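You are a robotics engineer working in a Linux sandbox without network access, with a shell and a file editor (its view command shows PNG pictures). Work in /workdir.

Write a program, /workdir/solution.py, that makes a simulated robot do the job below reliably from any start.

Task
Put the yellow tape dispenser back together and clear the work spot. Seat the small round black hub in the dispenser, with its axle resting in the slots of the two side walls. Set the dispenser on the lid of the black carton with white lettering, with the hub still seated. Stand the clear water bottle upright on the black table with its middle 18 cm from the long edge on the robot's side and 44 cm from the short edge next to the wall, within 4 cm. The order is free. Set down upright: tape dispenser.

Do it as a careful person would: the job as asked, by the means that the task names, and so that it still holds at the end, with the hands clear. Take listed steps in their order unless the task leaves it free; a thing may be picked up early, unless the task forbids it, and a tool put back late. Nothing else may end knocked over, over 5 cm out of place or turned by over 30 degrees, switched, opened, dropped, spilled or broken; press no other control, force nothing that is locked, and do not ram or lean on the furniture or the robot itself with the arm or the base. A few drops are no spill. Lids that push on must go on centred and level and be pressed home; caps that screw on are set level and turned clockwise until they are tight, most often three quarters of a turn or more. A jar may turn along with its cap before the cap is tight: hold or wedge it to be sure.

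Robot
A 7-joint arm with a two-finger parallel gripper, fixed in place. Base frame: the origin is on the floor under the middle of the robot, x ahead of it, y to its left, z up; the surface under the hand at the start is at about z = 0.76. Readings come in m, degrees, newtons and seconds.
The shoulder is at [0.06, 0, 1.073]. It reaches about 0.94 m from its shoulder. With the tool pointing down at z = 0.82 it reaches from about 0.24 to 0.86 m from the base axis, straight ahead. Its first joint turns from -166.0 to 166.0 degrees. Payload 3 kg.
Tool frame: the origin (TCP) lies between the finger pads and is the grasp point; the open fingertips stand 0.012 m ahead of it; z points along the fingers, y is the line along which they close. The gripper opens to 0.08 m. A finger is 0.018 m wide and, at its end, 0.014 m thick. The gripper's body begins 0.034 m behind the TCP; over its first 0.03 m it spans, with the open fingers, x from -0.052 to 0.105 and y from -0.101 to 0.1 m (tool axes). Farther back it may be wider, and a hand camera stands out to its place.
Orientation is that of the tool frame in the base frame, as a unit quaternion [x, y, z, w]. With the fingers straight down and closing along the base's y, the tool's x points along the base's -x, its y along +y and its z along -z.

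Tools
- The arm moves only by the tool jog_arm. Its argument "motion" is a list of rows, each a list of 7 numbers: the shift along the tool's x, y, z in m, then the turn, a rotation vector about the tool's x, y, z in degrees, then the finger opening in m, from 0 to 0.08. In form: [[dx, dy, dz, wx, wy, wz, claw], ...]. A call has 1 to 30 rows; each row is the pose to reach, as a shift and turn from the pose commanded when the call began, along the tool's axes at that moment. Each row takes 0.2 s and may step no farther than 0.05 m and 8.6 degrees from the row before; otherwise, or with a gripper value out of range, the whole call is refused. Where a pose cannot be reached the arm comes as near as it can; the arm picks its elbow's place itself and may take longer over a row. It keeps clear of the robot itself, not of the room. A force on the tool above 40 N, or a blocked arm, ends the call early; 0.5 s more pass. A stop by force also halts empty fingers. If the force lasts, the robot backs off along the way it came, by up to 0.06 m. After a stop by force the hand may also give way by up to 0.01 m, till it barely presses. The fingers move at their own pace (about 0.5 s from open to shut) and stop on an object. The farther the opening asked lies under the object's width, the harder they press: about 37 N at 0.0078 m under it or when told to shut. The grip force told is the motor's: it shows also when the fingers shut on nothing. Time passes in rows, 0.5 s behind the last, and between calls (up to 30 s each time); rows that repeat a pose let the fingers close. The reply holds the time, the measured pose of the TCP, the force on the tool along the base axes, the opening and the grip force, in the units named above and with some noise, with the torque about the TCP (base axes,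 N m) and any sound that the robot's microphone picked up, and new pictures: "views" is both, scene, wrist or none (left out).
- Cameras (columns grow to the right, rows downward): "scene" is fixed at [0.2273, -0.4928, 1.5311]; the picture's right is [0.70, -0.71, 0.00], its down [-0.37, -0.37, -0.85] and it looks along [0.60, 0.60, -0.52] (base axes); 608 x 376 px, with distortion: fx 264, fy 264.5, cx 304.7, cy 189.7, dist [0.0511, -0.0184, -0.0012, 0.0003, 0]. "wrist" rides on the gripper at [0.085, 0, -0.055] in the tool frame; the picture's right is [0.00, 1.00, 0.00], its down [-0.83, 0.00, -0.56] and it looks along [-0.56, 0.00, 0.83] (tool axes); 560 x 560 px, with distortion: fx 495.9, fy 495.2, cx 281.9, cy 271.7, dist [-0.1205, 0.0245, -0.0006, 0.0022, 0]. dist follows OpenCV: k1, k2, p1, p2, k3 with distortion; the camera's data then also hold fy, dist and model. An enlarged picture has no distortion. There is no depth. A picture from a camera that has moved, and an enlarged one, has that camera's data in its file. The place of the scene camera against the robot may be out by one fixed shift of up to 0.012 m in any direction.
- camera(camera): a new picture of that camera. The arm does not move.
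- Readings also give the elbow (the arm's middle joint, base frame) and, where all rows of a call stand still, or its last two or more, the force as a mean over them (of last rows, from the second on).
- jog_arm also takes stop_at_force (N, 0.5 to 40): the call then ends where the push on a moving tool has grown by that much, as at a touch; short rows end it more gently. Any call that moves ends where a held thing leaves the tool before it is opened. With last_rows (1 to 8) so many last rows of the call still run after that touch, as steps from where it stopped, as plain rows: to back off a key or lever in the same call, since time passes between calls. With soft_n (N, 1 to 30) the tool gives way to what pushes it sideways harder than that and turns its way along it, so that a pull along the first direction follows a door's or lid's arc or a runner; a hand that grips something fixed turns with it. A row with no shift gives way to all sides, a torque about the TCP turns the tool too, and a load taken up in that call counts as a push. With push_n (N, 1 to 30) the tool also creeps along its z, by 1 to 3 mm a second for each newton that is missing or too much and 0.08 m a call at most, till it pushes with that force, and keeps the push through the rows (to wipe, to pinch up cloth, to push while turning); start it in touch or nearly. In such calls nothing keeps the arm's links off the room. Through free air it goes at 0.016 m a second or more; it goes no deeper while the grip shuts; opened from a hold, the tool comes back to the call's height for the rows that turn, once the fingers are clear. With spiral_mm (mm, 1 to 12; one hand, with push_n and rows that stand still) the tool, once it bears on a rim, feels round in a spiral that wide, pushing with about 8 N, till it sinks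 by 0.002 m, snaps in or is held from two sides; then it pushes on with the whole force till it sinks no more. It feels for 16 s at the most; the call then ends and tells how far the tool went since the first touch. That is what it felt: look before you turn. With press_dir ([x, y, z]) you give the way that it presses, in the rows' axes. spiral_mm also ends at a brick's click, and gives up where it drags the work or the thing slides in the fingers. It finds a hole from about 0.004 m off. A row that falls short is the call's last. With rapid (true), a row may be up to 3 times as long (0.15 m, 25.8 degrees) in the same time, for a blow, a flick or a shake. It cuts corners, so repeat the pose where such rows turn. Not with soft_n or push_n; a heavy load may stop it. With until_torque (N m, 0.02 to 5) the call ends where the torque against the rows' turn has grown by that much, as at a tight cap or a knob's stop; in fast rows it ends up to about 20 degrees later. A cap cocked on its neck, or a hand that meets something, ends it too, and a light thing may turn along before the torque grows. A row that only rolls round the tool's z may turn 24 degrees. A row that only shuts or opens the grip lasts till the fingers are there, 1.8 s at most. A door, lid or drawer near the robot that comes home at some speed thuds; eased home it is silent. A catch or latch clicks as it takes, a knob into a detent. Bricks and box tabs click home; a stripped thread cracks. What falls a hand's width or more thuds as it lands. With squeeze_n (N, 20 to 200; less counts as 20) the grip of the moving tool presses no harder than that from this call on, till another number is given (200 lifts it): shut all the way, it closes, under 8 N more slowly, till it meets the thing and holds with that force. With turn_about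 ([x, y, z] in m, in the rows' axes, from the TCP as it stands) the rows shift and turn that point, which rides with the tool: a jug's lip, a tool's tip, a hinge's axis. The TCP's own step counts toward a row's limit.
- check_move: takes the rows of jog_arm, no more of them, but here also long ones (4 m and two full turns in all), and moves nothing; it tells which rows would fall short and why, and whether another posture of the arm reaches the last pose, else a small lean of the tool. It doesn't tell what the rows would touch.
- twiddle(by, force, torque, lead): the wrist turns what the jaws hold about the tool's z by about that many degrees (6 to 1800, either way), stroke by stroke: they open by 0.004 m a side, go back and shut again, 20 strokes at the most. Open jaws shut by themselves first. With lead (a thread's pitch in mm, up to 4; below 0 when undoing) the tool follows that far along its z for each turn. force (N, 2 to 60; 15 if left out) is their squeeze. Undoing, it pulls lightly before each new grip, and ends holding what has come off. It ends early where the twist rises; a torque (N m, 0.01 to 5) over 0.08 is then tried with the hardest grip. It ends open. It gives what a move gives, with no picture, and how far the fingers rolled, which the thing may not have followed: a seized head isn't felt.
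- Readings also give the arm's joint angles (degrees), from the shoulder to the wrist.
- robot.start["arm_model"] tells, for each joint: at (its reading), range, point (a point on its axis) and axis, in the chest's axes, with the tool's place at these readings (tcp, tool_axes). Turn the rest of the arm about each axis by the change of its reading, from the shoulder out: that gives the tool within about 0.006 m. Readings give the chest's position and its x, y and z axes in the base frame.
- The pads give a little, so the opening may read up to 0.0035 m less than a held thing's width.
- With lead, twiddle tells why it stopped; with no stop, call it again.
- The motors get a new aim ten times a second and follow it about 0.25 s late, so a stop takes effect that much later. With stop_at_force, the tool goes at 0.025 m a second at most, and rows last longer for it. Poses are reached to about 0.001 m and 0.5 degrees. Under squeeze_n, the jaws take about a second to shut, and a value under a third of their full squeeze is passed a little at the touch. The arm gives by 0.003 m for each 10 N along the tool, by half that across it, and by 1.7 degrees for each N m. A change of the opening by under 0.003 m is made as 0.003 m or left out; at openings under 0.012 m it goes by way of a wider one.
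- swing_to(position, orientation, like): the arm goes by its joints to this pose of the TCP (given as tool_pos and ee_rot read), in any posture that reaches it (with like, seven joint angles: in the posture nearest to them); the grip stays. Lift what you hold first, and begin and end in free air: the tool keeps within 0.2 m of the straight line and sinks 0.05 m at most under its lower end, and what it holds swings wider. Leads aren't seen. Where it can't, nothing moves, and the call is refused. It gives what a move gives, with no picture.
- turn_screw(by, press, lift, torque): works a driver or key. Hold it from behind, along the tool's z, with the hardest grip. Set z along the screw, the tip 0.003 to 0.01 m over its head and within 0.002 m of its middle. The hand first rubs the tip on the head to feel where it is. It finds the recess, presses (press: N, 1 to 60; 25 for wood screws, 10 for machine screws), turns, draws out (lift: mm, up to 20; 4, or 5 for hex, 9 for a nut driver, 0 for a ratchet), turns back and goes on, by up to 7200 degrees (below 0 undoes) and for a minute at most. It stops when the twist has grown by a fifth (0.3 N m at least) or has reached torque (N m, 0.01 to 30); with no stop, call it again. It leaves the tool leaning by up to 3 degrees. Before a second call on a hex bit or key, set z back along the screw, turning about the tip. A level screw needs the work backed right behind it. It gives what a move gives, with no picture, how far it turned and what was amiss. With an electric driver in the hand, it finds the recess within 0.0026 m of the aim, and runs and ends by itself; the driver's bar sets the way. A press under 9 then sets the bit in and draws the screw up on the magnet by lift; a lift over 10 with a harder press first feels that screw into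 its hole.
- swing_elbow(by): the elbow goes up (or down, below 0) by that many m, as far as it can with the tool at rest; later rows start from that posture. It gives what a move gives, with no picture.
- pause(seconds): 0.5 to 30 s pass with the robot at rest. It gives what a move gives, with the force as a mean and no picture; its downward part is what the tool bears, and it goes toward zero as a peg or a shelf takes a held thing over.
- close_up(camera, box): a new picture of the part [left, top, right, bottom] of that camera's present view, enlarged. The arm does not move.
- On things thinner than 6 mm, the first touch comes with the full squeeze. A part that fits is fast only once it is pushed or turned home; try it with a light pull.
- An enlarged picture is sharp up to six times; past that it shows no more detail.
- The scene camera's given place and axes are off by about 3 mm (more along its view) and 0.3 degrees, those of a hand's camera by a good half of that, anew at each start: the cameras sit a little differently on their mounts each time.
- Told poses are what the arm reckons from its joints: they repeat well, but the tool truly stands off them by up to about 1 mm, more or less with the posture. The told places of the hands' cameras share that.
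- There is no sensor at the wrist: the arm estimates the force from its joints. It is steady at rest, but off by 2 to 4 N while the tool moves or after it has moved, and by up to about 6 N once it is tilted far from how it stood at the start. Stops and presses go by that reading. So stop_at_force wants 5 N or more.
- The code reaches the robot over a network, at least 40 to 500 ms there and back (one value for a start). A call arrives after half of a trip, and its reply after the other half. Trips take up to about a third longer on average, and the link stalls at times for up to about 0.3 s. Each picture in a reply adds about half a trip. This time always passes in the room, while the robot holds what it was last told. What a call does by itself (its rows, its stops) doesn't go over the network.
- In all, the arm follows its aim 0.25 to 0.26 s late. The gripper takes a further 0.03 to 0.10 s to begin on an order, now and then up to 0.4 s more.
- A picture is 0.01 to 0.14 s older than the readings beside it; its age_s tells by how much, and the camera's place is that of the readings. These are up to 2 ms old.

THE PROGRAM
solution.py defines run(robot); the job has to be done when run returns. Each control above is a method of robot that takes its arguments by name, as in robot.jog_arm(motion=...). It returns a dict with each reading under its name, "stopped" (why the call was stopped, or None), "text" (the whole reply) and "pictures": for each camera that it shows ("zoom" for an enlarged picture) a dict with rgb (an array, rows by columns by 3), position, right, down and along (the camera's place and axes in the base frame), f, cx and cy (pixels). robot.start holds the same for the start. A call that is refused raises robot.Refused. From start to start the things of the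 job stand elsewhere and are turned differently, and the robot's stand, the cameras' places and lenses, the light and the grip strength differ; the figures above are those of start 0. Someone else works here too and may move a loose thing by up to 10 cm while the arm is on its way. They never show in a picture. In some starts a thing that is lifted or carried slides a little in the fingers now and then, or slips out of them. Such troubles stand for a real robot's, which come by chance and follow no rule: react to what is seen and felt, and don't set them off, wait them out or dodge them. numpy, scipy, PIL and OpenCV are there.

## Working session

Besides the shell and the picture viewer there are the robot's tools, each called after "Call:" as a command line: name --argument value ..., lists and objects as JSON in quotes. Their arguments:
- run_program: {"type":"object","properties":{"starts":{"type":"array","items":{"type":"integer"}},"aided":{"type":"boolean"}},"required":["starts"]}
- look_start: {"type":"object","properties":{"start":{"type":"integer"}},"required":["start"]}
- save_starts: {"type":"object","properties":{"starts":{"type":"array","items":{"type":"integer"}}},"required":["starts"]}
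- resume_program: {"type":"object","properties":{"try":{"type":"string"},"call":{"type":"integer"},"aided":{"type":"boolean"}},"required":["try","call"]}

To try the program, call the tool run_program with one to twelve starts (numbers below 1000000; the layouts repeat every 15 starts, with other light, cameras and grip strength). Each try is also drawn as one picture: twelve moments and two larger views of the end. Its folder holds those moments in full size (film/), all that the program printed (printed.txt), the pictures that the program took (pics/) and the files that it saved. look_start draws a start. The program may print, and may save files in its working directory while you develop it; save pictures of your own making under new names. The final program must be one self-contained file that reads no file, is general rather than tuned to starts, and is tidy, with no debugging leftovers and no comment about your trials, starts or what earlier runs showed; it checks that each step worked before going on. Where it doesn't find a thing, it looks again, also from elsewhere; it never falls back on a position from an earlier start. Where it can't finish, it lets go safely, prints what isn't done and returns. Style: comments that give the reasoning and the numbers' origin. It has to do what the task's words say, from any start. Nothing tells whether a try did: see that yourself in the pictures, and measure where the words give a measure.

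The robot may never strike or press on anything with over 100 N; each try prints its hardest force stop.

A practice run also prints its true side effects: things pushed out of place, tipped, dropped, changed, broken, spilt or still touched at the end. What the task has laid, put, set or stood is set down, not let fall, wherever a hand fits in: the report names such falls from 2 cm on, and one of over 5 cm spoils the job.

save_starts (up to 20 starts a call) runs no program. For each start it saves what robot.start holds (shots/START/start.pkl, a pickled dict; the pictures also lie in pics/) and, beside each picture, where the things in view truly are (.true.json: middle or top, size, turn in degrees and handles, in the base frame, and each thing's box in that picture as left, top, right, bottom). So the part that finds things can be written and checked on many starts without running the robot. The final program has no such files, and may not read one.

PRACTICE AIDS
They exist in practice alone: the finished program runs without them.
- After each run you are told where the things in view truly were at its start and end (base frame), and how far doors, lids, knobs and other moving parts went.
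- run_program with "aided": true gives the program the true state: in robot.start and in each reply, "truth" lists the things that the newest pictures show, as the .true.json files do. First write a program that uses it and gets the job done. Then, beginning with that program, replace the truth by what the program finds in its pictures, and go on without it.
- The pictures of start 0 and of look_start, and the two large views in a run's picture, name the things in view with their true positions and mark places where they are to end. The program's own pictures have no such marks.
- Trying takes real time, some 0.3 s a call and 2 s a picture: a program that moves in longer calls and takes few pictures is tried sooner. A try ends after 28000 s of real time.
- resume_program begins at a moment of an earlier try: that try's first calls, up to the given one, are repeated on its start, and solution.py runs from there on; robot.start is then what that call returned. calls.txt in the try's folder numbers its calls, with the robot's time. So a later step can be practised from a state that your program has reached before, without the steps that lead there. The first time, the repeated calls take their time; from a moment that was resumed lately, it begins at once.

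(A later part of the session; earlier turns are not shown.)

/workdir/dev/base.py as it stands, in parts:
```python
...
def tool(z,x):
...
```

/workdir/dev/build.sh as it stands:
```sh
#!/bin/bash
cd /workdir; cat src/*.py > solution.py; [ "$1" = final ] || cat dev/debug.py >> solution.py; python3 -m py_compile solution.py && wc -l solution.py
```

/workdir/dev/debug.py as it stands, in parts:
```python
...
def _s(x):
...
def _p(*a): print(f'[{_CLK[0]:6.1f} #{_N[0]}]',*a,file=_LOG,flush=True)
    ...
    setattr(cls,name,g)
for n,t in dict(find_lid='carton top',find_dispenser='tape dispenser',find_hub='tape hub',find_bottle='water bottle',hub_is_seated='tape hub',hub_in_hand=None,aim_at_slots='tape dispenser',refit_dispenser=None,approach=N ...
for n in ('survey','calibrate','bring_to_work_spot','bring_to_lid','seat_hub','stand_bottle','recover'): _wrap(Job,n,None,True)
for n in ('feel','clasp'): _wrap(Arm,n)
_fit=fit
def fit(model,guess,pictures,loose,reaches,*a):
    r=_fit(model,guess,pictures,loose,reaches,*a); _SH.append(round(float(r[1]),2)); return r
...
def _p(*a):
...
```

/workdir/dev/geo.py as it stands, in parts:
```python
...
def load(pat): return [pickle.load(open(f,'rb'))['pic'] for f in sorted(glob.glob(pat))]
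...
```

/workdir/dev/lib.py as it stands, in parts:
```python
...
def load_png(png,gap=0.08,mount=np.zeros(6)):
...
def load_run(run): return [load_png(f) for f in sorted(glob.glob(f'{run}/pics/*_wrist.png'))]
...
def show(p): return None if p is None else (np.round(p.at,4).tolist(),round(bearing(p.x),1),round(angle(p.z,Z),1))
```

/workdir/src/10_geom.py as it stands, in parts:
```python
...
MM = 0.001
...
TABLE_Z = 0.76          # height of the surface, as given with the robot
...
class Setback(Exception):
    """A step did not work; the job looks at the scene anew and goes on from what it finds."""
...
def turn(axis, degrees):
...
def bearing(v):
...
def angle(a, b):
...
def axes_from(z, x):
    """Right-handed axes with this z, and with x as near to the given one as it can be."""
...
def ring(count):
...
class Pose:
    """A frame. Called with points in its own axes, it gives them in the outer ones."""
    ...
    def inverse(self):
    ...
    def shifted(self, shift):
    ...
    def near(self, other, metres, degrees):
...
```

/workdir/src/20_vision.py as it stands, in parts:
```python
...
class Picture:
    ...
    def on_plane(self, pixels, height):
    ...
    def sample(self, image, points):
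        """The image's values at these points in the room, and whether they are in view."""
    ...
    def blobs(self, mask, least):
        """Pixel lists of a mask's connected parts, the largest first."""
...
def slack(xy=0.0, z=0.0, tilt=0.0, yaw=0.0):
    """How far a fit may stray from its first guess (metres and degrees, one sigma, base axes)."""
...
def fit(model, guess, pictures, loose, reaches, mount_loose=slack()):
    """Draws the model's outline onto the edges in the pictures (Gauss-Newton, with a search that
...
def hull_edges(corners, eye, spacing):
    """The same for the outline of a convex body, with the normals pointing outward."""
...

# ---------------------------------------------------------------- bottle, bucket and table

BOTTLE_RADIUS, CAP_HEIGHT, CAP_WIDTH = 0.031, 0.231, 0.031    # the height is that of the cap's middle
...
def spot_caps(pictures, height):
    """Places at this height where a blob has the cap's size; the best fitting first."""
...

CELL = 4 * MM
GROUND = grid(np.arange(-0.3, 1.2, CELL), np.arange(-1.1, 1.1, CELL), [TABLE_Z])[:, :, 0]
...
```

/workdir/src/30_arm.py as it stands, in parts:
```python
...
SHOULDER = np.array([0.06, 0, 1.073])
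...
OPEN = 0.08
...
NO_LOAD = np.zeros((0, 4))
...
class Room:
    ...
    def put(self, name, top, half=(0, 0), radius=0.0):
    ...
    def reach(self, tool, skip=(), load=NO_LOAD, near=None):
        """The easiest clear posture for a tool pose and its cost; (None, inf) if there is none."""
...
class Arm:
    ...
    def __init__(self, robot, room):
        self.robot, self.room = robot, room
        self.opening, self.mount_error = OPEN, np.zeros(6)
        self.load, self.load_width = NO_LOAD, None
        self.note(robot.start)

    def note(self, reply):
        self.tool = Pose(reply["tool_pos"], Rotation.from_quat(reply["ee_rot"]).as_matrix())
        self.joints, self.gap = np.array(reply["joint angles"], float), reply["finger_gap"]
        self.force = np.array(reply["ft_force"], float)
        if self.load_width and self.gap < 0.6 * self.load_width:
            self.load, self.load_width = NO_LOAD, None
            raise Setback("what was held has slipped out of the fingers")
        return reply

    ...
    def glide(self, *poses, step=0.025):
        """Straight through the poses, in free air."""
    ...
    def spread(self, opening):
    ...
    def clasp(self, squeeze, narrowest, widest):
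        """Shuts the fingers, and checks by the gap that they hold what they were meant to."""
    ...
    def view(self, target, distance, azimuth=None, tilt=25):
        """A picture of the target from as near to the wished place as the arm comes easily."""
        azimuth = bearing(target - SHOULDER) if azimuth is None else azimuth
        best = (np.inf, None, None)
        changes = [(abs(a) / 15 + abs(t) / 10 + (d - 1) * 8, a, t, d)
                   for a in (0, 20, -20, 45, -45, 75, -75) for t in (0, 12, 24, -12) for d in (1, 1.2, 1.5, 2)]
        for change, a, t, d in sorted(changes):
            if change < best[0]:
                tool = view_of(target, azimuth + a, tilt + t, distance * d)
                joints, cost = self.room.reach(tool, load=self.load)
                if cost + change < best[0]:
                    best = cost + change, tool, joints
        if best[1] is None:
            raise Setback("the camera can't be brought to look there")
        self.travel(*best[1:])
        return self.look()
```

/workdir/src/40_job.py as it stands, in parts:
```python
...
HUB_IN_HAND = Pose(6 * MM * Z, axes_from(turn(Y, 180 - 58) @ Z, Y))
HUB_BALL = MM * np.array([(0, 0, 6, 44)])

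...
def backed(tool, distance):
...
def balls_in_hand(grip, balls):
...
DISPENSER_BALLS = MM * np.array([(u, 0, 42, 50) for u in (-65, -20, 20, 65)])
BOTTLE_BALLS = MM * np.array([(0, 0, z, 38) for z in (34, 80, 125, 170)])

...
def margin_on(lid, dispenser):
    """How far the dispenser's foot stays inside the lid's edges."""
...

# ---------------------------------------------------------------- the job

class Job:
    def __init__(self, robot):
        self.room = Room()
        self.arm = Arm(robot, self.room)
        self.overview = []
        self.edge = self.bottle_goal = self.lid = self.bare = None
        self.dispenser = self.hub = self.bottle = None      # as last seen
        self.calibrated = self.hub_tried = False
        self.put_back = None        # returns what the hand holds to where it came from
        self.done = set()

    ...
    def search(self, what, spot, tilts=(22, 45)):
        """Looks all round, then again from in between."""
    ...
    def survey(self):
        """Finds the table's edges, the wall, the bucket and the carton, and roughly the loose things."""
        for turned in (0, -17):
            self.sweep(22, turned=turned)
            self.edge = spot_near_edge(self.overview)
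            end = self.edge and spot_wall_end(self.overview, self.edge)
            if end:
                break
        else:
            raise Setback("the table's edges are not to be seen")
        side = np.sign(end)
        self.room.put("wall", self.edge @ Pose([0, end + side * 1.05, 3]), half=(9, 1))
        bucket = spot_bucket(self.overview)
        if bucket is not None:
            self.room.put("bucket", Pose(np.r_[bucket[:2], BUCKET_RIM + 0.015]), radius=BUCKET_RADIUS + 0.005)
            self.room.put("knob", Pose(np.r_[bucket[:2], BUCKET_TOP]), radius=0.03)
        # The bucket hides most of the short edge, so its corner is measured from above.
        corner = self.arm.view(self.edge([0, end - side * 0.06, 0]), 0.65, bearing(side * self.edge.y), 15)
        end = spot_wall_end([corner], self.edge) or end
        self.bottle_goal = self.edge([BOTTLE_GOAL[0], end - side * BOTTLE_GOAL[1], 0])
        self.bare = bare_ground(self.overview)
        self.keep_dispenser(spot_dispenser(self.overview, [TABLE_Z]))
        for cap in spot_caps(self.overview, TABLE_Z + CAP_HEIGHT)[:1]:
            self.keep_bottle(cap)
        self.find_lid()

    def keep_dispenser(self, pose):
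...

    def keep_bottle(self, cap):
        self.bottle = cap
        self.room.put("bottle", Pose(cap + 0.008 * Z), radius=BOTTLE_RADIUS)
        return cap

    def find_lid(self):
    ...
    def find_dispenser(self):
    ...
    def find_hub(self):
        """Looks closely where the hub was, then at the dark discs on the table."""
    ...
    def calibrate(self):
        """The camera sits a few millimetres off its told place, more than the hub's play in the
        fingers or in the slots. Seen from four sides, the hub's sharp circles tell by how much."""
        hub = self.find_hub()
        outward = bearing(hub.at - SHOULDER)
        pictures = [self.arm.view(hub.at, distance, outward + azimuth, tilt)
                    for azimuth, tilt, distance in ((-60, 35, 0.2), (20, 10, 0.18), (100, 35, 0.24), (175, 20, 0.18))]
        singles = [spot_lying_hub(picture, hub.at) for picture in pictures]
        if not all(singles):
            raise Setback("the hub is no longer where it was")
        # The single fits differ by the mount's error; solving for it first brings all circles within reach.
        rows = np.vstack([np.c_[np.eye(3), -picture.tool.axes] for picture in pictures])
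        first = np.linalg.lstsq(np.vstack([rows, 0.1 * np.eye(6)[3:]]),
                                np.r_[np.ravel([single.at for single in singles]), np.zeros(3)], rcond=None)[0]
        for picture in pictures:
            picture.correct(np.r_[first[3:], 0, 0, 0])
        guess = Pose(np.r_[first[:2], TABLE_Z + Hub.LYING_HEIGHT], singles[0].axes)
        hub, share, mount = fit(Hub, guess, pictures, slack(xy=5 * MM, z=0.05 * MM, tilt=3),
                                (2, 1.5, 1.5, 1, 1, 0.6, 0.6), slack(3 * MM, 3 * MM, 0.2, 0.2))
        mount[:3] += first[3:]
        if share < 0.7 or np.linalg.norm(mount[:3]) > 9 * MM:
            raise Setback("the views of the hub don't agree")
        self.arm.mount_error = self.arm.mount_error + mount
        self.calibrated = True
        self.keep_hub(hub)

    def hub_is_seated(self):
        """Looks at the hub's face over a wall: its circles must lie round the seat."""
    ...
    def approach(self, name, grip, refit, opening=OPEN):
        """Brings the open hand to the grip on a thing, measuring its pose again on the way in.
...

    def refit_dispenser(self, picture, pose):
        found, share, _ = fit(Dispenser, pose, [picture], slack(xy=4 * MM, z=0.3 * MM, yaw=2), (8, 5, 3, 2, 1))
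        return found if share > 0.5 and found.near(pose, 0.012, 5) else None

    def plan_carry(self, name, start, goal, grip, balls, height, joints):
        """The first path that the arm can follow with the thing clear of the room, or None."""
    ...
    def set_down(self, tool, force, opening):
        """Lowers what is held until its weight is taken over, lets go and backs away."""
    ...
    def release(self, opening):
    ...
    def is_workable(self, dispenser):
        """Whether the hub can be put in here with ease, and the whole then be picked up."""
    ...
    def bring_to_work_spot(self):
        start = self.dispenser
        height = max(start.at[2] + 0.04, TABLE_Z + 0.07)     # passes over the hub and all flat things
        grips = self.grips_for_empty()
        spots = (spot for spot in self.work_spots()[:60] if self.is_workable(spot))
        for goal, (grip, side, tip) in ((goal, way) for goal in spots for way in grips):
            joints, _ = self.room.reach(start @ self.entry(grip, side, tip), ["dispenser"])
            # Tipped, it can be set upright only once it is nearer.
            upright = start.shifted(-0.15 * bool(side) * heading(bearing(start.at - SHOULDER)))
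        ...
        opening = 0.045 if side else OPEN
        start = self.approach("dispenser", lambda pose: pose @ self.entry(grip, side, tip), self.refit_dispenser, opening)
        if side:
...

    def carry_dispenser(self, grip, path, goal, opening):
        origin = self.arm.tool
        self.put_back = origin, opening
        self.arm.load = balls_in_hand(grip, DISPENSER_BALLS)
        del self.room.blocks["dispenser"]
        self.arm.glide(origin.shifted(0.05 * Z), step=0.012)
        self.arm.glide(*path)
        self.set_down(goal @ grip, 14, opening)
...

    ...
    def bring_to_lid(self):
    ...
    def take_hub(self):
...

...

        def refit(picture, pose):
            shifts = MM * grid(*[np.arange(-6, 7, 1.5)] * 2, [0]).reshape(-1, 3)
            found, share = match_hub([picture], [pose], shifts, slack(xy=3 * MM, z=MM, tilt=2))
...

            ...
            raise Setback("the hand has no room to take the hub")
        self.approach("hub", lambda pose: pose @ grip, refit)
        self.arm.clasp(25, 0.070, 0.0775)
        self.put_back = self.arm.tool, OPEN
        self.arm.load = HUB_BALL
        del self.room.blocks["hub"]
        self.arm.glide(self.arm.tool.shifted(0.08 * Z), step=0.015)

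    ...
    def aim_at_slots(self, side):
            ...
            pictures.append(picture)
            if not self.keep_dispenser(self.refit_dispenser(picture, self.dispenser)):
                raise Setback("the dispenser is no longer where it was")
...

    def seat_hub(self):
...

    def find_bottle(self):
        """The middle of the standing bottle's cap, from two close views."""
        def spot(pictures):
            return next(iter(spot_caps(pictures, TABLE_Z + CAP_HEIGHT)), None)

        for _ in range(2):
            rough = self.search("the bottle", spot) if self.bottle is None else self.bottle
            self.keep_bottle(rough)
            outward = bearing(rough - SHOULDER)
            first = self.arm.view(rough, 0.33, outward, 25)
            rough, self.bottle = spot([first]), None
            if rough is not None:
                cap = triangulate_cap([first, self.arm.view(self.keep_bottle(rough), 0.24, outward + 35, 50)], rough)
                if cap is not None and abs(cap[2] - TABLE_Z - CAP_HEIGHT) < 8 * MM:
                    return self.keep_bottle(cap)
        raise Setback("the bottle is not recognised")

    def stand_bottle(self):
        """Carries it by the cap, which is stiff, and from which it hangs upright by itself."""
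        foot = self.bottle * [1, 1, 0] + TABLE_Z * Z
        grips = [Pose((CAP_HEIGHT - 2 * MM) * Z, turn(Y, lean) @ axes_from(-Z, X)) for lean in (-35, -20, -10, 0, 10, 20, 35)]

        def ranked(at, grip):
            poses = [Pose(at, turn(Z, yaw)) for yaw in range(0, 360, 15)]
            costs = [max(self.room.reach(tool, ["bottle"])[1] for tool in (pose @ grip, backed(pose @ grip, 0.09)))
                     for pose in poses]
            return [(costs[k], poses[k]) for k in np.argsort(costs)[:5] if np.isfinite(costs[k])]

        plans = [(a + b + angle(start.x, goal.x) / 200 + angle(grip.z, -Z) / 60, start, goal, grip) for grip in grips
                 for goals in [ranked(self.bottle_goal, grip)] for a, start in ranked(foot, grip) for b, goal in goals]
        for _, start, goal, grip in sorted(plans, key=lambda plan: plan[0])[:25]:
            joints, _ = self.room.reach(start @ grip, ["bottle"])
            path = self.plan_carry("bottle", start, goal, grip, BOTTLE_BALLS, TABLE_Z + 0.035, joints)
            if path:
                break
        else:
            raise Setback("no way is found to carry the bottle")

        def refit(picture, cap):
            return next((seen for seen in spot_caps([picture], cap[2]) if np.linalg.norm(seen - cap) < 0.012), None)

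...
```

```bash
cd /workdir && python3 - <<'E'
p='src/20_vision.py'; s=open(p).read()
a=s.index('# ---------------------------------------------------------------- bottle, bucket and table')
b=s.index('CELL = 4 * MM')
s=s[:a]+'''# ---------------------------------------------------------------- the bottle

class Bottle:
    """The bottle is clear, so it is known by its purple cap and the purple band on its label.
    Frame: origin in the middle of the cap, z up the bottle."""
    channel, falls, contrast = "purple", 1, 0.3
    RADIUS, TO_BAND, TO_FOOT = 30 * MM, 143 * MM, 232 * MM
    CAP = np.vstack([ring(40) * 15.4 * MM + side * 6.6 * MM * Z for side in (1, -1)])

    @classmethod
    def edges(cls, eye):
        return hull_edges(cls.CAP, eye, 2 * MM)


def spot_bottle(pictures):
    """Takes each purple blob for the cap of a standing bottle and, with another blob as the band,
    of a lying one. The cap's size in the picture fits only the true one. Gives the pose, or None."""
    best, best_share = None, 0.7
    for picture in pictures:
        spots = [blob.mean(0) for blob in picture.blobs(picture.channel("purple") > 17, 80)[:6]]
        low = [picture.on_plane(spot, TABLE_Z + Bottle.RADIUS) for spot in spots]
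        guesses = [Pose(picture.on_plane(spot, TABLE_Z + Bottle.TO_FOOT)) for spot in spots]
        guesses += [Pose(cap, axes_from(cap - band, Z)) for cap in low for band in low
                    if abs(np.linalg.norm(cap - band) - Bottle.TO_BAND) < 0.03]
        for guess in guesses:
            pose, share, _ = fit(Bottle, guess, [picture], slack(xy=5 * MM, z=0.5 * MM), (3, 2, 1))
            if share > best_share:
                best, best_share = pose, share
    return best


# ---------------------------------------------------------------- bucket and table

BUCKET_RADIUS, BUCKET_RIM, BUCKET_TOP = 0.145, TABLE_Z + 0.265, TABLE_Z + 0.30
'''+s[b:]
open(p,'w').write(s)
E
cat > /tmp/a.py <<'E'
import sys; sys.path.insert(0,'/workdir/dev')
from lib import *
M=np.r_[-2.42e-3,.5e-3,.15e-3,np.radians([-.04,.22,-.1])]
for f in sorted(glob.glob('runs/015_start30/pics/*wrist.png'))[:33]+['runs/015_start30/pics/340_wrist.png','runs/015_start30/pics/342_wrist.png']:
    p=load_png(f,mount=M); b=spot_bottle([p]); 
    vis=p.sample(p.channel('grey'),np.array([[.722,.361,.992]]))[1][0]
    print(f[-13:],vis,show(b),b and round(fit(Bottle,b,[p],slack(),(1,))[1],2))
for s in range(15,23):
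    P=load_run(f'runs/013_start{s}'); T=pickle.load(open(f'runs/013_start{s}/T.pkl','rb')); c=np.array(T['water bottle']['centre']); c[2]=.992
    print(s,[(int(p.sample(p.channel('grey'),c[None])[1][0]),(lambda b:b and (np.round((b.at-c)*1e3).tolist(),round(fit(Bottle,b,[p],slack(),(1,))[1],2)))(spot_bottle([p]))) for p in P])
E
python3 /tmp/a.py | sed 's/np.float64//g'
```

```text
000_wrist.png False None None
002_wrist.png False None None
005_wrist.png False None None
007_wrist.png False None None
010_wrist.png True ([0.7209, 0.361, 0.9921], (-0.0), (0.0)) 0.94
012_wrist.png False None None
015_wrist.png False None None
018_wrist.png False None None
021_wrist.png True ([0.7211, 0.3613, 0.9921], (-0.0), (0.0)) 0.87
025_wrist.png True ([0.721, 0.3613, 0.992], (0.0), (0.0)) 1.0
029_wrist.png False None None
031_wrist.png False None None
034_wrist.png False None None
037_wrist.png False None None
039_wrist.png False None None
043_wrist.png False None None
046_wrist.png False None None
051_wrist.png False None None
053_wrist.png False None None
065_wrist.png False None None
067_wrist.png False None None
086_wrist.png False None None
089_wrist.png False None None
092_wrist.png True ([0.7212, 0.3611, 0.992], (0.0), (0.0)) 1.0
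098_wrist.png False None None
101_wrist.png False None None
130_wrist.png True ([0.7215, 0.3612, 0.992], (-0.0), (0.0)) 1.0
132_wrist.png False None None
135_wrist.png True ([0.7219, 0.3613, 0.9921], (-0.0), (0.0)) 0.92
137_wrist.png True ([0.7219, 0.3611, 0.9916], (0.0), (0.0)) 1.0
141_wrist.png True ([0.7216, 0.3619, 0.9916], (-0.0), (0.0)) 1.0
144_wrist.png True None None
149_wrist.png True ([0.7218, 0.3612, 0.9921], (-0.0), (0.0)) 0.88
340_wrist.png False ([0.3987, 0.2021, 0.9921], (-0.0), (0.0)) 1.0
342_wrist.png False ([0.3995, 0.2021, 0.9917], (0.0), (0.0)) 1.0
15 [(1, ([5.0, 0.0, 0.0], (1.0))), (0, None), (1, ([5.0, 2.0, 0.0], (0.9))), (0, None), (0, None), (0, None), (0, None), (0, None), (1, ([3.0, -1.0, 0.0], (1.0))), (0, None)]
16 [(0, None), (0, None), (1, ([3.0, -1.0, -0.0], (1.0))), (0, None), (0, None), (0, None), (0, None), (0, None), (1, ([-0.0, -3.0, -0.0], (1.0))), (0, None)]
17 [(1, ([-2.0, -1.0, 0.0], (0.93))), (0, None), (1, ([1.0, 0.0, 0.0], (0.94))), (0, None), (0, None), (0, None), (0, None), (0, None), (1, ([1.0, -2.0, 0.0], (0.96))), (0, None)]
18 [(1, ([2.0, -2.0, -0.0], (0.88))), (0, None), (0, None), (0, None), (1, ([2.0, -3.0, 0.0], (0.78))), (0, None), (0, None), (0, None), (1, ([-0.0, -2.0, 0.0], (0.94))), (0, None)]
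19 [(0, None), (0, None), (1, ([2.0, -1.0, 0.0], (0.83))), (0, None), (0, None), (0, None), (0, None), (0, None), (0, None), (0, None)]
20 [(0, None), (0, None), (1, ([-2.0, -2.0, 0.0], (1.0))), (0, None), (0, None), (0, None), (0, None), (0, None), (0, None), (0, None)]
21 [(1, None), (0, None), (1, ([0.0, -0.0, 0.0], (0.96))), (0, None), (0, None), (0, None), (0, None), (0, None), (1, ([0.0, -0.0, 0.0], (1.0))), (0, None)]
22 [(1, ([0.0, -1.0, 0.0], (1.0))), (0, None), (1, ([1.0, -2.0, 0.0], (1.0))), (0, None), (0, None), (0, None), (0, None), (0, None), (0, None), (0, None)]
```

```bash
cd /workdir && python3 - <<'E'
p='src/40_job.py'; s=open(p).read()
def rep(a,b,n=1):
    global s
    assert s.count(a)>=1,(a,s.count(a)); s=s.replace(a,b)
rep('''BOTTLE_BALLS = MM * np.array([(0, 0, z, 38) for z in (34, 80, 125, 170)])''',
    '''BOTTLE_BALLS = MM * np.array([(0, 0, z, 38) for z in (-198, -152, -107, -62)])''')
rep('''        self.put_back = None        # returns what the hand holds to where it came from
        self.done = set()''','''        self.held = None            # what the hand holds: name, pose in the tool, and where it was taken''')
rep('''        for cap in spot_caps(self.overview, TABLE_Z + CAP_HEIGHT)[:1]:
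            self.keep_bottle(cap)
''','''        self.keep_bottle(spot_bottle(self.overview))
''')
rep('''    def keep_bottle(self, cap):
        self.bottle = cap
        self.room.put("bottle", Pose(cap + 0.008 * Z), radius=BOTTLE_RADIUS)
        return cap
''','''    def keep_bottle(self, pose):
        self.bottle = pose
        if pose is not None and pose.z[2] > 0.7:
            self.room.put("bottle", Pose(pose.at + 0.008 * Z), radius=Bottle.RADIUS)
        elif pose is not None:
            top = Pose(pose(-Bottle.TO_FOOT / 2 * Z) + Bottle.RADIUS * Z, turn(Z, bearing(pose.z)))
            self.room.put("bottle", top, half=(Bottle.TO_FOOT / 2, Bottle.RADIUS))
        return pose
''')
rep('''    def refit_dispenser(self, picture, pose):
        found, share, _ = fit(Dispenser, pose, [picture], slack(xy=4 * MM, z=0.3 * MM, yaw=2), (8, 5, 3, 2, 1))
        return found if share > 0.5 and found.near(pose, 0.012, 5) else None
''','''    def hold(self, name, pose, balls, opening):
        """Notes that the hand has this thing: it now goes with the arm instead of standing in its way."""
        in_tool = self.arm.tool.inverse() @ pose
        self.held = name, in_tool, self.arm.tool, opening
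        self.arm.load = np.c_[in_tool(balls[:, :3]), balls[:, 3]]
        self.room.blocks.pop(name, None)
''')
rep('''# ---------------------------------------------------------------- the job
''','''def refit(model, picture, pose):
    """The pose made exact in a close picture; None if the thing is no longer about there."""
    found, share, _ = fit(model, pose, [picture], slack(xy=4 * MM, z=0.3 * MM, yaw=2), (8, 5, 3, 2, 1))
    return found if share > 0.55 and found.near(pose, 0.012, 5) else None


def refit_dispenser(picture, pose):
    """From just above, its ends are out of view, so its place along its length stays as it was."""
    found = refit(Dispenser, picture, pose)
    return found and found.shifted((pose.at - found.at) @ found.x * found.x)


# ---------------------------------------------------------------- the job
''')
rep('self.keep_dispenser(self.refit_dispenser(picture, self.dispenser))','self.keep_dispenser(refit(Dispenser, picture, self.dispenser))')
rep('self.refit_dispenser','refit_dispenser')
rep('''        self.put_back = None
        self.arm.spread(opening)''','''        self.held = None
        self.arm.spread(opening)''')
rep('''        origin = self.arm.tool
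        self.put_back = origin, opening
        self.arm.load = balls_in_hand(grip, DISPENSER_BALLS)
        del self.room.blocks["dispenser"]
        self.arm.glide(origin.shifted(0.05 * Z), step=0.012)
''','''        self.hold("dispenser", self.arm.tool @ grip.inverse(), DISPENSER_BALLS, opening)
        self.arm.glide(self.arm.tool.shifted(0.05 * Z), step=0.012)
''')
rep('''        def refit(picture, pose):
            shifts''','''        def refit_hub(picture, pose):
            shifts''')
rep('''        self.approach("hub", lambda pose: pose @ grip, refit)
        self.arm.clasp(25, 0.070, 0.0775)
        self.put_back = self.arm.tool, OPEN
        self.arm.load = HUB_BALL
        del self.room.blocks["hub"]
''','''        hub = self.approach("hub", lambda pose: pose @ grip, refit_hub)
        self.arm.clasp(25, 0.070, 0.0775)
        self.hold("hub", hub, HUB_BALLS, OPEN)
''')
rep('HUB_BALL = MM * np.array([(0, 0, 6, 44)])','HUB_BALLS = MM * np.array([(0, 0, 0, 44)])')
a=s.index('    def find_bottle(self):')
s=s[:a]+'''    def find_bottle(self):
        for _ in range(2):
            rough = self.keep_bottle(self.bottle or self.search("the bottle", spot_bottle))
            if self.keep_bottle(spot_bottle([self.arm.view(rough.at, 0.33)])):
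                return self.bottle
        raise Setback("the bottle is not recognised")

    def stand_bottle(self):
        """Carries it by the cap, which is stiff, and from which it hangs upright by itself."""
        place = self.bottle_goal + Bottle.TO_FOOT * Z
        grips = [Pose(-2 * MM * Z, turn(Y, lean) @ axes_from(-Z, X)) for lean in (-35, -20, -10, 0, 10, 20, 35)]

        def ranked(at, grip):
            poses = [Pose(at, turn(Z, yaw)) for yaw in range(0, 360, 15)]
            costs = [max(self.room.reach(tool, ["bottle"])[1] for tool in (pose @ grip, backed(pose @ grip, 0.09)))
                     for pose in poses]
            return [(costs[k], poses[k]) for k in np.argsort(costs)[:5] if np.isfinite(costs[k])]

        plans = [(a + b + angle(start.x, goal.x) / 200 + angle(grip.z, -Z) / 60, start, goal, grip) for grip in grips
                 for goals in [ranked(place, grip)] for a, start in ranked(self.bottle.at, grip) for b, goal in goals]
        for _, start, goal, grip in sorted(plans, key=lambda plan: plan[0])[:25]:
            joints, _ = self.room.reach(start @ grip, ["bottle"])
            path = self.plan_carry("bottle", start, goal, grip, BOTTLE_BALLS, place[2] + 0.035, joints)
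            if path:
                break
        else:
            raise Setback("no way is found to carry the bottle")
        self.approach("bottle", lambda pose: Pose(pose.at, start.axes) @ grip, partial(refit, Bottle))
        self.arm.clasp(20, 0.026, 0.035)
        self.hold("bottle", self.arm.tool @ grip.inverse(), BOTTLE_BALLS, OPEN)
        self.arm.glide(self.arm.tool.shifted(0.035 * Z), step=0.012)
        self.arm.glide(*path)
        self.set_down(goal @ grip, 6, OPEN)
        self.keep_bottle(goal)

    # ------------------------------------------------------------ the whole

    def prepare(self):
        if self.lid is None or self.bottle_goal is None:
            self.survey()
        self.calibrate()
        return True

    def work_on_dispenser(self):
        """Looks how dispenser and hub stand and does the next thing that is missing; True once nothing is."""
        dispenser = self.find_dispenser()
        if self.hub_tried and self.hub_is_seated():
            if dispenser.at[2] > TABLE_Z + 0.01 and margin_on(self.lid, dispenser) > 0:
                return True
            self.bring_to_lid()
        else:
            self.find_hub()
            self.hub_tried = False
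            self.seat_hub() if self.is_workable(dispenser) else self.bring_to_work_spot()
        return False

    def work_on_bottle(self):
        if np.linalg.norm((self.find_bottle().at - self.bottle_goal)[:2]) < 0.02:
            return True
        self.stand_bottle()
        return False

    def recover(self):
        """Frees the hand. What it holds goes back to where it was taken; what it has lost is looked
        for under it first."""
        if self.held:
            name, in_tool, origin, opening = self.held
            keep = getattr(self, "keep_" + name)
            if self.arm.load_width:
                top = max(self.arm.tool.at[2], origin.at[2]) + 0.03
                self.arm.glide(*(pose.shifted((top - pose.at[2]) * Z) for pose in (self.arm.tool, origin)))
                self.set_down(origin, 10, opening)
                keep(origin @ in_tool)
                return
            lost = self.arm.tool @ in_tool
            keep(lost.shifted(((origin @ in_tool).at[2] - lost.at[2]) * Z))
        self.release(max(self.arm.opening, 0.04))

    def persist(self, work, attempts):
        for _ in range(attempts):
            try:
                if work():
                    return True
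            except Setback as setback:
                print("Setback:", setback)
                self.arm.setbacks += 1
                self.recover()
        return False

    def run(self):
        """The bottle comes last, since the elbow passes low over its goal on the way to the carton."""
        if not self.persist(self.prepare, 5):
            print("Not done: anything; the things on the table were not all found.")
            return
        if not self.persist(self.work_on_dispenser, 12):
            print("Not done: the dispenser does not stand on the lid with its hub seated.")
        if not self.persist(self.work_on_bottle, 8):
            print("Not done: the bottle does not stand at its place.")


def run(robot):
    Job(robot).run()
'''
rep('''        hub = self.find_hub()
        grips = [Pose(np''','''        hub = self.hub
        grips = [Pose(np''')
rep('self.calibrated = self.hub_tried = False','self.hub_tried = False')
rep('''        self.calibrated = True
''','')
open(p,'w').write(s)

p='src/10_geom.py'; s=open(p).read()
s='from functools import partial\n\n'+s
open(p,'w').write(s)

p='src/30_arm.py'; s=open(p).read()
rep('''        self.load, self.load_width = NO_LOAD, None
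        self.note(robot.start)''','''        self.load, self.load_width = NO_LOAD, None
        self.setbacks = 0
        self.note(robot.start)''')
rep('''        azimuth = bearing(target - SHOULDER) if azimuth is None else azimuth
''','''        azimuth = bearing(target - SHOULDER) if azimuth is None else azimuth
        azimuth += (0, 20, -20, 40, -40)[self.setbacks % 5]     # what one view has missed, another may show
''')
rep('''        if self.load_width and self.gap < 0.6 * self.load_width:''','''        if self.load_width and (self.gap < 0.6 * self.load_width or "left the tool" in (reply.get("stopped") or "")):''')
open(p,'w').write(s)

p='dev/debug.py'; s=open(p).read()
rep(",refit_dispenser=None","")
rep("_fit=fit\n","""_refit=refit
def refit(model,picture,pose):
    r=_refit(model,picture,pose); _p('  refit',model.__name__,_s(r)); return r
_fit=fit
""")
open(p,'w').write(s)
E
dev/build.sh
```

```text
1468 solution.py
```

Call:
run_program --starts '[31,32,33,34,35,36]' --aided true

```text
start 31: the program ran to its end; ended at 278 s after 176 calls; force stops 0; side effects: none; picture: runs/016_start31/film.png
truly, at the start (base frame, m): tape hub middle [0.565, -0.115, 0.781], turned 120.0 degrees; dispenser hub seat top [0.876, 0.103, 0.796], turned -83.0 degrees; tape dispenser middle [0.843, 0.099, 0.811], turned -83.0 degrees; carton top top [0.719, 0.498, 1.034], turned 90.0 degrees; water bottle middle [0.722, 0.311, 0.878], turned 38.0 degrees; black work table top [0.61, -0.237, 0.76], turned 90.0 degrees
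truly, at the end (base frame, m): tape hub middle [0.751, 0.496, 1.107], turned 0.0 degrees; dispenser hub seat top [0.752, 0.496, 1.07], turned -90.0 degrees; tape dispenser middle [0.718, 0.497, 1.085], turned -90.0 degrees; carton top top [0.719, 0.498, 1.034], turned 90.0 degrees; water bottle middle [0.401, 0.152, 0.878], turned 53.0 degrees; bottle cap middle [0.401, 0.152, 0.991], turned 53.0 degrees; bucket lid middle [0.406, 0.403, 1.038], turned 90.0 degrees
truly, parts that move: carton lid turns from 0 (shut) to 115 (open) degrees: -0 at the start, -0 to -0 on the way, -0 at the end

start 32: the program ran to its end; ended at 261 s after 171 calls; force stops 0; side effects: none; picture: runs/016_start32/film.png
truly, at the start (base frame, m): tape hub middle [0.565, -0.165, 0.781], turned 120.0 degrees; dispenser hub seat top [0.952, -0.016, 0.796], turned -7.0 degrees; tape dispenser middle [0.948, -0.049, 0.811], turned -7.0 degrees; carton top top [0.719, 0.448, 1.034], turned 90.0 degrees; water bottle middle [0.722, 0.261, 0.878], turned 38.0 degrees; black work table top [0.61, -0.287, 0.76], turned 90.0 degrees; bucket lid middle [0.406, 0.353, 1.038], turned 90.0 degrees; bottle cap middle [0.722, 0.261, 0.991], turned 38.0 degrees
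truly, at the end (base frame, m): tape hub middle [0.748, 0.444, 1.107], turned 1.0 degrees; dispenser hub seat top [0.749, 0.443, 1.07], turned -89.0 degrees; tape dispenser middle [0.715, 0.443, 1.085], turned -89.0 degrees; carton top top [0.719, 0.448, 1.034], turned 90.0 degrees; water bottle middle [0.401, 0.105, 0.878], turned 69.0 degrees; black work table top [0.61, -0.287, 0.76], turned 90.0 degrees; bottle cap middle [0.401, 0.105, 0.991], turned 69.0 degrees; bucket lid middle [0.406, 0.353, 1.038], turned 90.0 degrees
truly, parts that move: carton lid turns from 0 (shut) to 115 (open) degrees: -0 at the start, -0 to -0 on the way, -0 at the end

start 33: the program ran to its end; ended at 418 s after 258 calls; force stops 0; side effects: none; picture: runs/016_start33/film.png
truly, at the start (base frame, m): tape hub middle [0.354, -0.446, 0.781], turned 75.0 degrees; dispenser hub seat top [0.676, -0.62, 0.796], turned -58.0 degrees; tape dispenser middle [0.648, -0.637, 0.811], turned -58.0 degrees; carton top top [0.896, -0.121, 1.034], turned 45.0 degrees; water bottle middle [0.765, -0.256, 0.878], turned -7.0 degrees; black work table top [0.299, -0.564, 0.76], turned 45.0 degrees
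truly, at the end (base frame, m): carton top top [0.896, -0.121, 1.034], turned 45.0 degrees; water bottle middle [0.427, -0.142, 0.878], turned 8.0 degrees; bottle cap middle [0.427, -0.142, 0.991], turned 8.0 degrees; bucket lid middle [0.607, 0.033, 1.038], turned 45.0 degrees
truly, parts that move: carton lid turns from 0 (shut) to 115 (open) degrees: -0 at the start, -0 to -0 on the way, -0 at the end
Setback: no way is found to bring the dispenser onto the lid
Setback: no way is found to bring the dispenser onto the lid
Setback: no way is found to bring the dispenser onto the lid
Setback: no way is found to bring the dispenser onto the lid
Setback: no way is found to bring the dispenser onto the lid
Setback: no way is found to bring the dispenser onto the lid
Setback: no way is found to bring the dispenser onto the lid
Setback: no way is found to bring the dispenser onto the lid
Setback: no way is found to bring the dispenser onto the lid
Setback: no way is found to bring the dispenser onto the lid
Not done: the dispenser does not stand on the lid with its hub seated.

start 34: the program crashed; ended at 56 s after 34 calls; force stops 0; side effects: none; picture: runs/016_start34/film.png
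truly, at the start (base frame, m): tape hub middle [0.615, -0.065, 0.781], turned 120.0 degrees; dispenser hub seat top [0.921, -0.083, 0.796], turned -114.0 degrees; tape dispenser middle [0.891, -0.069, 0.811], turned -114.0 degrees; carton top top [0.769, 0.548, 1.034], turned 90.0 degrees; water bottle middle [0.772, 0.361, 0.878], turned 38.0 degrees; black work table top [0.66, -0.187, 0.76], turned 90.0 degrees; bucket lid middle [0.456, 0.453, 1.038], turned 90.0 degrees
truly, at the end (base frame, m): tape hub middle [0.615, -0.065, 0.781], turned 120.0 degrees; dispenser hub seat top [0.921, -0.083, 0.796], turned -114.0 degrees; tape dispenser middle [0.891, -0.069, 0.811], turned -114.0 degrees; carton top top [0.769, 0.548, 1.034], turned 90.0 degrees; water bottle middle [0.772, 0.361, 0.878], turned 38.0 degrees; black work table top [0.66, -0.187, 0.76], turned 90.0 degrees; bucket lid middle [0.456, 0.453, 1.038], turned 90.0 degrees; carton lid middle [0.769, 0.546, 1.033], turned to -0.0 degrees (shut 0.0, open 115.0); bottle cap middle [0.772, 0.361, 0.991], turned 38.0 degrees
truly, parts that move: carton lid turns from 0 (shut) to 115 (open) degrees: -0 at the start, -0 to -0 on the way, -0 at the end
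Setback: the carton's lid is not recognised
Traceback (most recent call last):
  File "solution.py", line 1396, in persist
    if work():
       ~~~~^^
  File "solution.py", line 1354, in prepare
    self.survey()
    ~~~~~~~~~~~^^
  File "solution.py", line 1442, in g
    r=f(self,*a,**k); t=_TRUTH.get(truth); arm=self if cls is Arm else self.arm
  File "solution.py", line 971, in survey
    self.find_lid()
    ~~~~~~~~~~~~~^^
  File "solution.py", line 1442, in g
    r=f(self,*a,**k); t=_TRUTH.get(truth); arm=self if cls is Arm else self.arm
  File "solution.py", line 1001, in find_lid
    raise Setback("the carton's lid is not recognised")
<run_path>.Setback: the carton's lid is not recognised

During handling of the above exception, another exception occurred:

Traceback (most recent call last):
  File "solution.py", line 1416, in run
    Job(robot).run()
    ~~~~~~~~~~~~~~^^
  File "solution.py", line 1465, in _jobrun
    try: _run(self)
         ~~~~^^^^^^
  File "solution.py", line 1406, in run
    if not self.persist(self.prepare, 5):
           ~~~~~~~~~~~~^^^^^^^^^^^^^^^^^
  File "solution.py", line 1401, in persist
    self.recover()
    ~~~~~~~~~~~~^^
  File "solution.py", line 1442, in g
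    r=f(self,*a,**k); t=_TRUTH.get(truth); arm=self if cls is Arm else self.arm
  File "solution.py", line 1391, in recover
    self.release(max(self.arm.opening, 0.04))
    ~~~~~~~~~~~~^^^^^^^^^^^^^^^^^^^^^^^^^^^^^
  File "solution.py", line 1125, in release
    self.arm.glide(backed(self.arm.tool, 0.06))
    ~~~~~~~~~~~~~~^^^^^^^^^^^^^^^^^^^^^^^^^^^^^
  File "solution.py", line 752, in glide
    raise Setback("the arm did not get where it was sent")
<run_path>.Setback: the arm did not get where it was sent

start 35: the program crashed; ended at 177 s after 95 calls; force stops 0; side effects: none; picture: runs/016_start35/film.png
truly, at the start (base frame, m): tape hub middle [0.565, -0.015, 0.781], turned 120.0 degrees; dispenser hub seat top [0.885, 0.056, 0.796], turned -16.0 degrees; tape dispenser middle [0.876, 0.024, 0.811], turned -16.0 degrees; carton top top [0.719, 0.598, 1.034], turned 90.0 degrees; water bottle middle [0.722, 0.411, 0.878], turned 38.0 degrees; black work table top [0.61, -0.137, 0.76], turned 90.0 degrees; bucket lid middle [0.406, 0.503, 1.038], turned 90.0 degrees
truly, at the end (base frame, m): tape hub middle [0.883, 0.056, 0.833], turned -105.0 degrees; tape dispenser middle [0.875, 0.024, 0.811], turned -15.0 degrees; carton top top [0.719, 0.598, 1.034], turned 90.0 degrees; water bottle middle [0.722, 0.411, 0.878], turned 38.0 degrees; black work table top [0.61, -0.137, 0.76], turned 90.0 degrees; bucket lid middle [0.406, 0.503, 1.038], turned 90.0 degrees; carton lid middle [0.719, 0.596, 1.033], turned to -0.0 degrees (shut 0.0, open 115.0); bottle cap middle [0.722, 0.411, 0.991], turned 38.0 degrees
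truly, parts that move: carton lid turns from 0 (shut) to 115 (open) degrees: -0 at the start, -0 to -0 on the way, -0 at the end
Setback: no way is found to bring the dispenser onto the lid
Traceback (most recent call last):
  File "solution.py", line 1396, in persist
    if work():
       ~~~~^^
  File "solution.py", line 1364, in work_on_dispenser
    self.bring_to_lid()
    ~~~~~~~~~~~~~~~~~^^
  File "solution.py", line 1442, in g
    r=f(self,*a,**k); t=_TRUTH.get(truth); arm=self if cls is Arm else self.arm
  File "solution.py", line 1234, in bring_to_lid
    raise Setback("no way is found to bring the dispenser onto the lid")
<run_path>.Setback: no way is found to bring the dispenser onto the lid

During handling of the above exception, another exception occurred:

Traceback (most recent call last):
  File "solution.py", line 1416, in run
    Job(robot).run()
    ~~~~~~~~~~~~~~^^
  File "solution.py", line 1465, in _jobrun
    try: _run(self)
         ~~~~^^^^^^
  File "solution.py", line 1409, in run
    if not self.persist(self.work_on_dispenser, 12):
           ~~~~~~~~~~~~^^^^^^^^^^^^^^^^^^^^^^^^^^^^
  File "solution.py", line 1401, in persist
    self.recover()
    ~~~~~~~~~~~~^^
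  File "solution.py", line 1442, in g
    r=f(self,*a,**k); t=_TRUTH.get(truth); arm=self if cls is Arm else self.arm
  File "solution.py", line 1391, in recover
    self.release(max(self.arm.opening, 0.04))
    ~~~~~~~~~~~~^^^^^^^^^^^^^^^^^^^^^^^^^^^^^
  File "solution.py", line 1125, in release
    self.arm.glide(backed(self.arm.tool, 0.06))
    ~~~~~~~~~~~~~~^^^^^^^^^^^^^^^^^^^^^^^^^^^^^
  File "solution.py", line 752, in glide
    raise Setback("the arm did not get where it was sent")
<run_path>.Setback: the arm did not get where it was sent

start 36: the program crashed; ended at 93 s after 58 calls; force stops 0; side effects: dispenser is still touched; hub does not stay where it was left; picture: runs/016_start36/film.png
truly, at the start (base frame, m): tape hub middle [0.565, -0.165, 0.781], turned 120.0 degrees; dispenser hub seat top [0.873, 0.102, 0.796], turned -180.0 degrees; tape dispenser middle [0.873, 0.135, 0.811], turned -180.0 degrees; carton top top [0.719, 0.448, 1.034], turned 90.0 degrees; water bottle middle [0.722, 0.261, 0.878], turned 38.0 degrees; black work table top [0.61, -0.287, 0.76], turned 90.0 degrees; bucket lid middle [0.406, 0.353, 1.038], turned 90.0 degrees
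truly, at the end (base frame, m): tape hub middle [0.4, -0.245, 0.766], turned 38.0 degrees; tape dispenser middle [0.485, -0.363, 0.815], turned -135.0 degrees; carton top top [0.719, 0.448, 1.034], turned 90.0 degrees; water bottle middle [0.722, 0.261, 0.878], turned 38.0 degrees; black work table top [0.61, -0.287, 0.76], turned 90.0 degrees; rear old tape scrap middle [0.501, -0.436, 0.8], turned 135.0 degrees; torn wrapper middle [0.671, -0.037, 0.76], its own corners [[0.691, -0.073, 0.76], [0.679, 0.004, 0.76], [0.651, 0.0, 0.761], [0.663, -0.077, 0.76]], 100% lying open; fondant heart middle [0.874, -0.272, 0.761], turned -175.0 degrees; cake scraper middle [0.897, -0.414, 0.762], turned 90.0 degrees
truly, parts that move: carton lid turns from 0 (shut) to 115 (open) degrees: -0 at the start, -0 to -0 on the way, -0 at the end

       ~~~~^^
  File "solution.py", line 1368, in work_on_dispenser
    self.seat_hub() if self.is_workable(dispenser) else self.bring_to_work_spot()
                                                        ~~~~~~~~~~~~~~~~~~~~~~~^^
  File "solution.py", line 1442, in g
    r=f(self,*a,**k); t=_TRUTH.get(truth); arm=self if cls is Arm else self.arm
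  File "solution.py", line 1195, in bring_to_work_spot
    self.carry_dispenser(grip, path, goal, 0.036 if side else OPEN)
    ~~~~~~~~~~~~~~~~~~~~^^^^^^^^^^^^^^^^^^^^^^^^^^^^^^^^^^^^^^^^^^^
  File "solution.py", line 1201, in carry_dispenser
    self.set_down(goal @ grip, 14, opening)
    ~~~~~~~~~~~~~^^^^^^^^^^^^^^^^^^^^^^^^^^
  File "solution.py", line 1118, in set_down
    raise Setback("the load did not come to rest at the height where it should")
<run_path>.Setback: the load did not come to rest at the height where it should

During handling of the above exception, another exception occurred:

Traceback (most recent call last):
  File "solution.py", line 1416, in run
    Job(robot).run()
    ~~~~~~~~~~~~~~^^
  File "solution.py", line 1465, in _jobrun
    try: _run(self)
         ~~~~^^^^^^
  File "solution.py", line 1409, in run
    if not self.persist(self.work_on_dispenser, 12):
           ~~~~~~~~~~~~^^^^^^^^^^^^^^^^^^^^^^^^^^^^
  File "solution.py", line 1401, in persist
    self.recover()
    ~~~~~~~~~~~~^^
  File "solution.py", line 1442, in g
    r=f(self,*a,**k); t=_TRUTH.get(truth); arm=self if cls is Arm else self.arm
  File "solution.py", line 1385, in recover
    self.arm.glide(*(pose.shifted((top - pose.at[2]) * Z) for pose in (self.arm.tool, origin)))
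    ~~~~~~~~~~~~~~^^^^^^^^^^^^^^^^^^^^^^^^^^^^^^^^^^^^^^^^^^^^^^^^^^^^^^^^^^^^^^^^^^^^^^^^^^^^^
  File "solution.py", line 750, in glide
    if self.jog(path) or not self.tool.near(poses[-1], 0.012, 4):
       ~~~~~~~~^^^^^^
  File "solution.py", line 743, in jog
    if self.note(self.robot.jog_arm(motion=rows, **options))["stopped"]:
       ~~~~~~~~~^^^^^^^^^^^^^^^^^^^^^^^^^^^^^^^^^^^^^^^^^^^^
  File "solution.py", line 1436, in note
    return _note(self,reply)
  File "solution.py", line 722, in note
    raise Setback("what was held has slipped out of the fingers")
<run_path>.Setback: what was held has slipped out of the fingers
```

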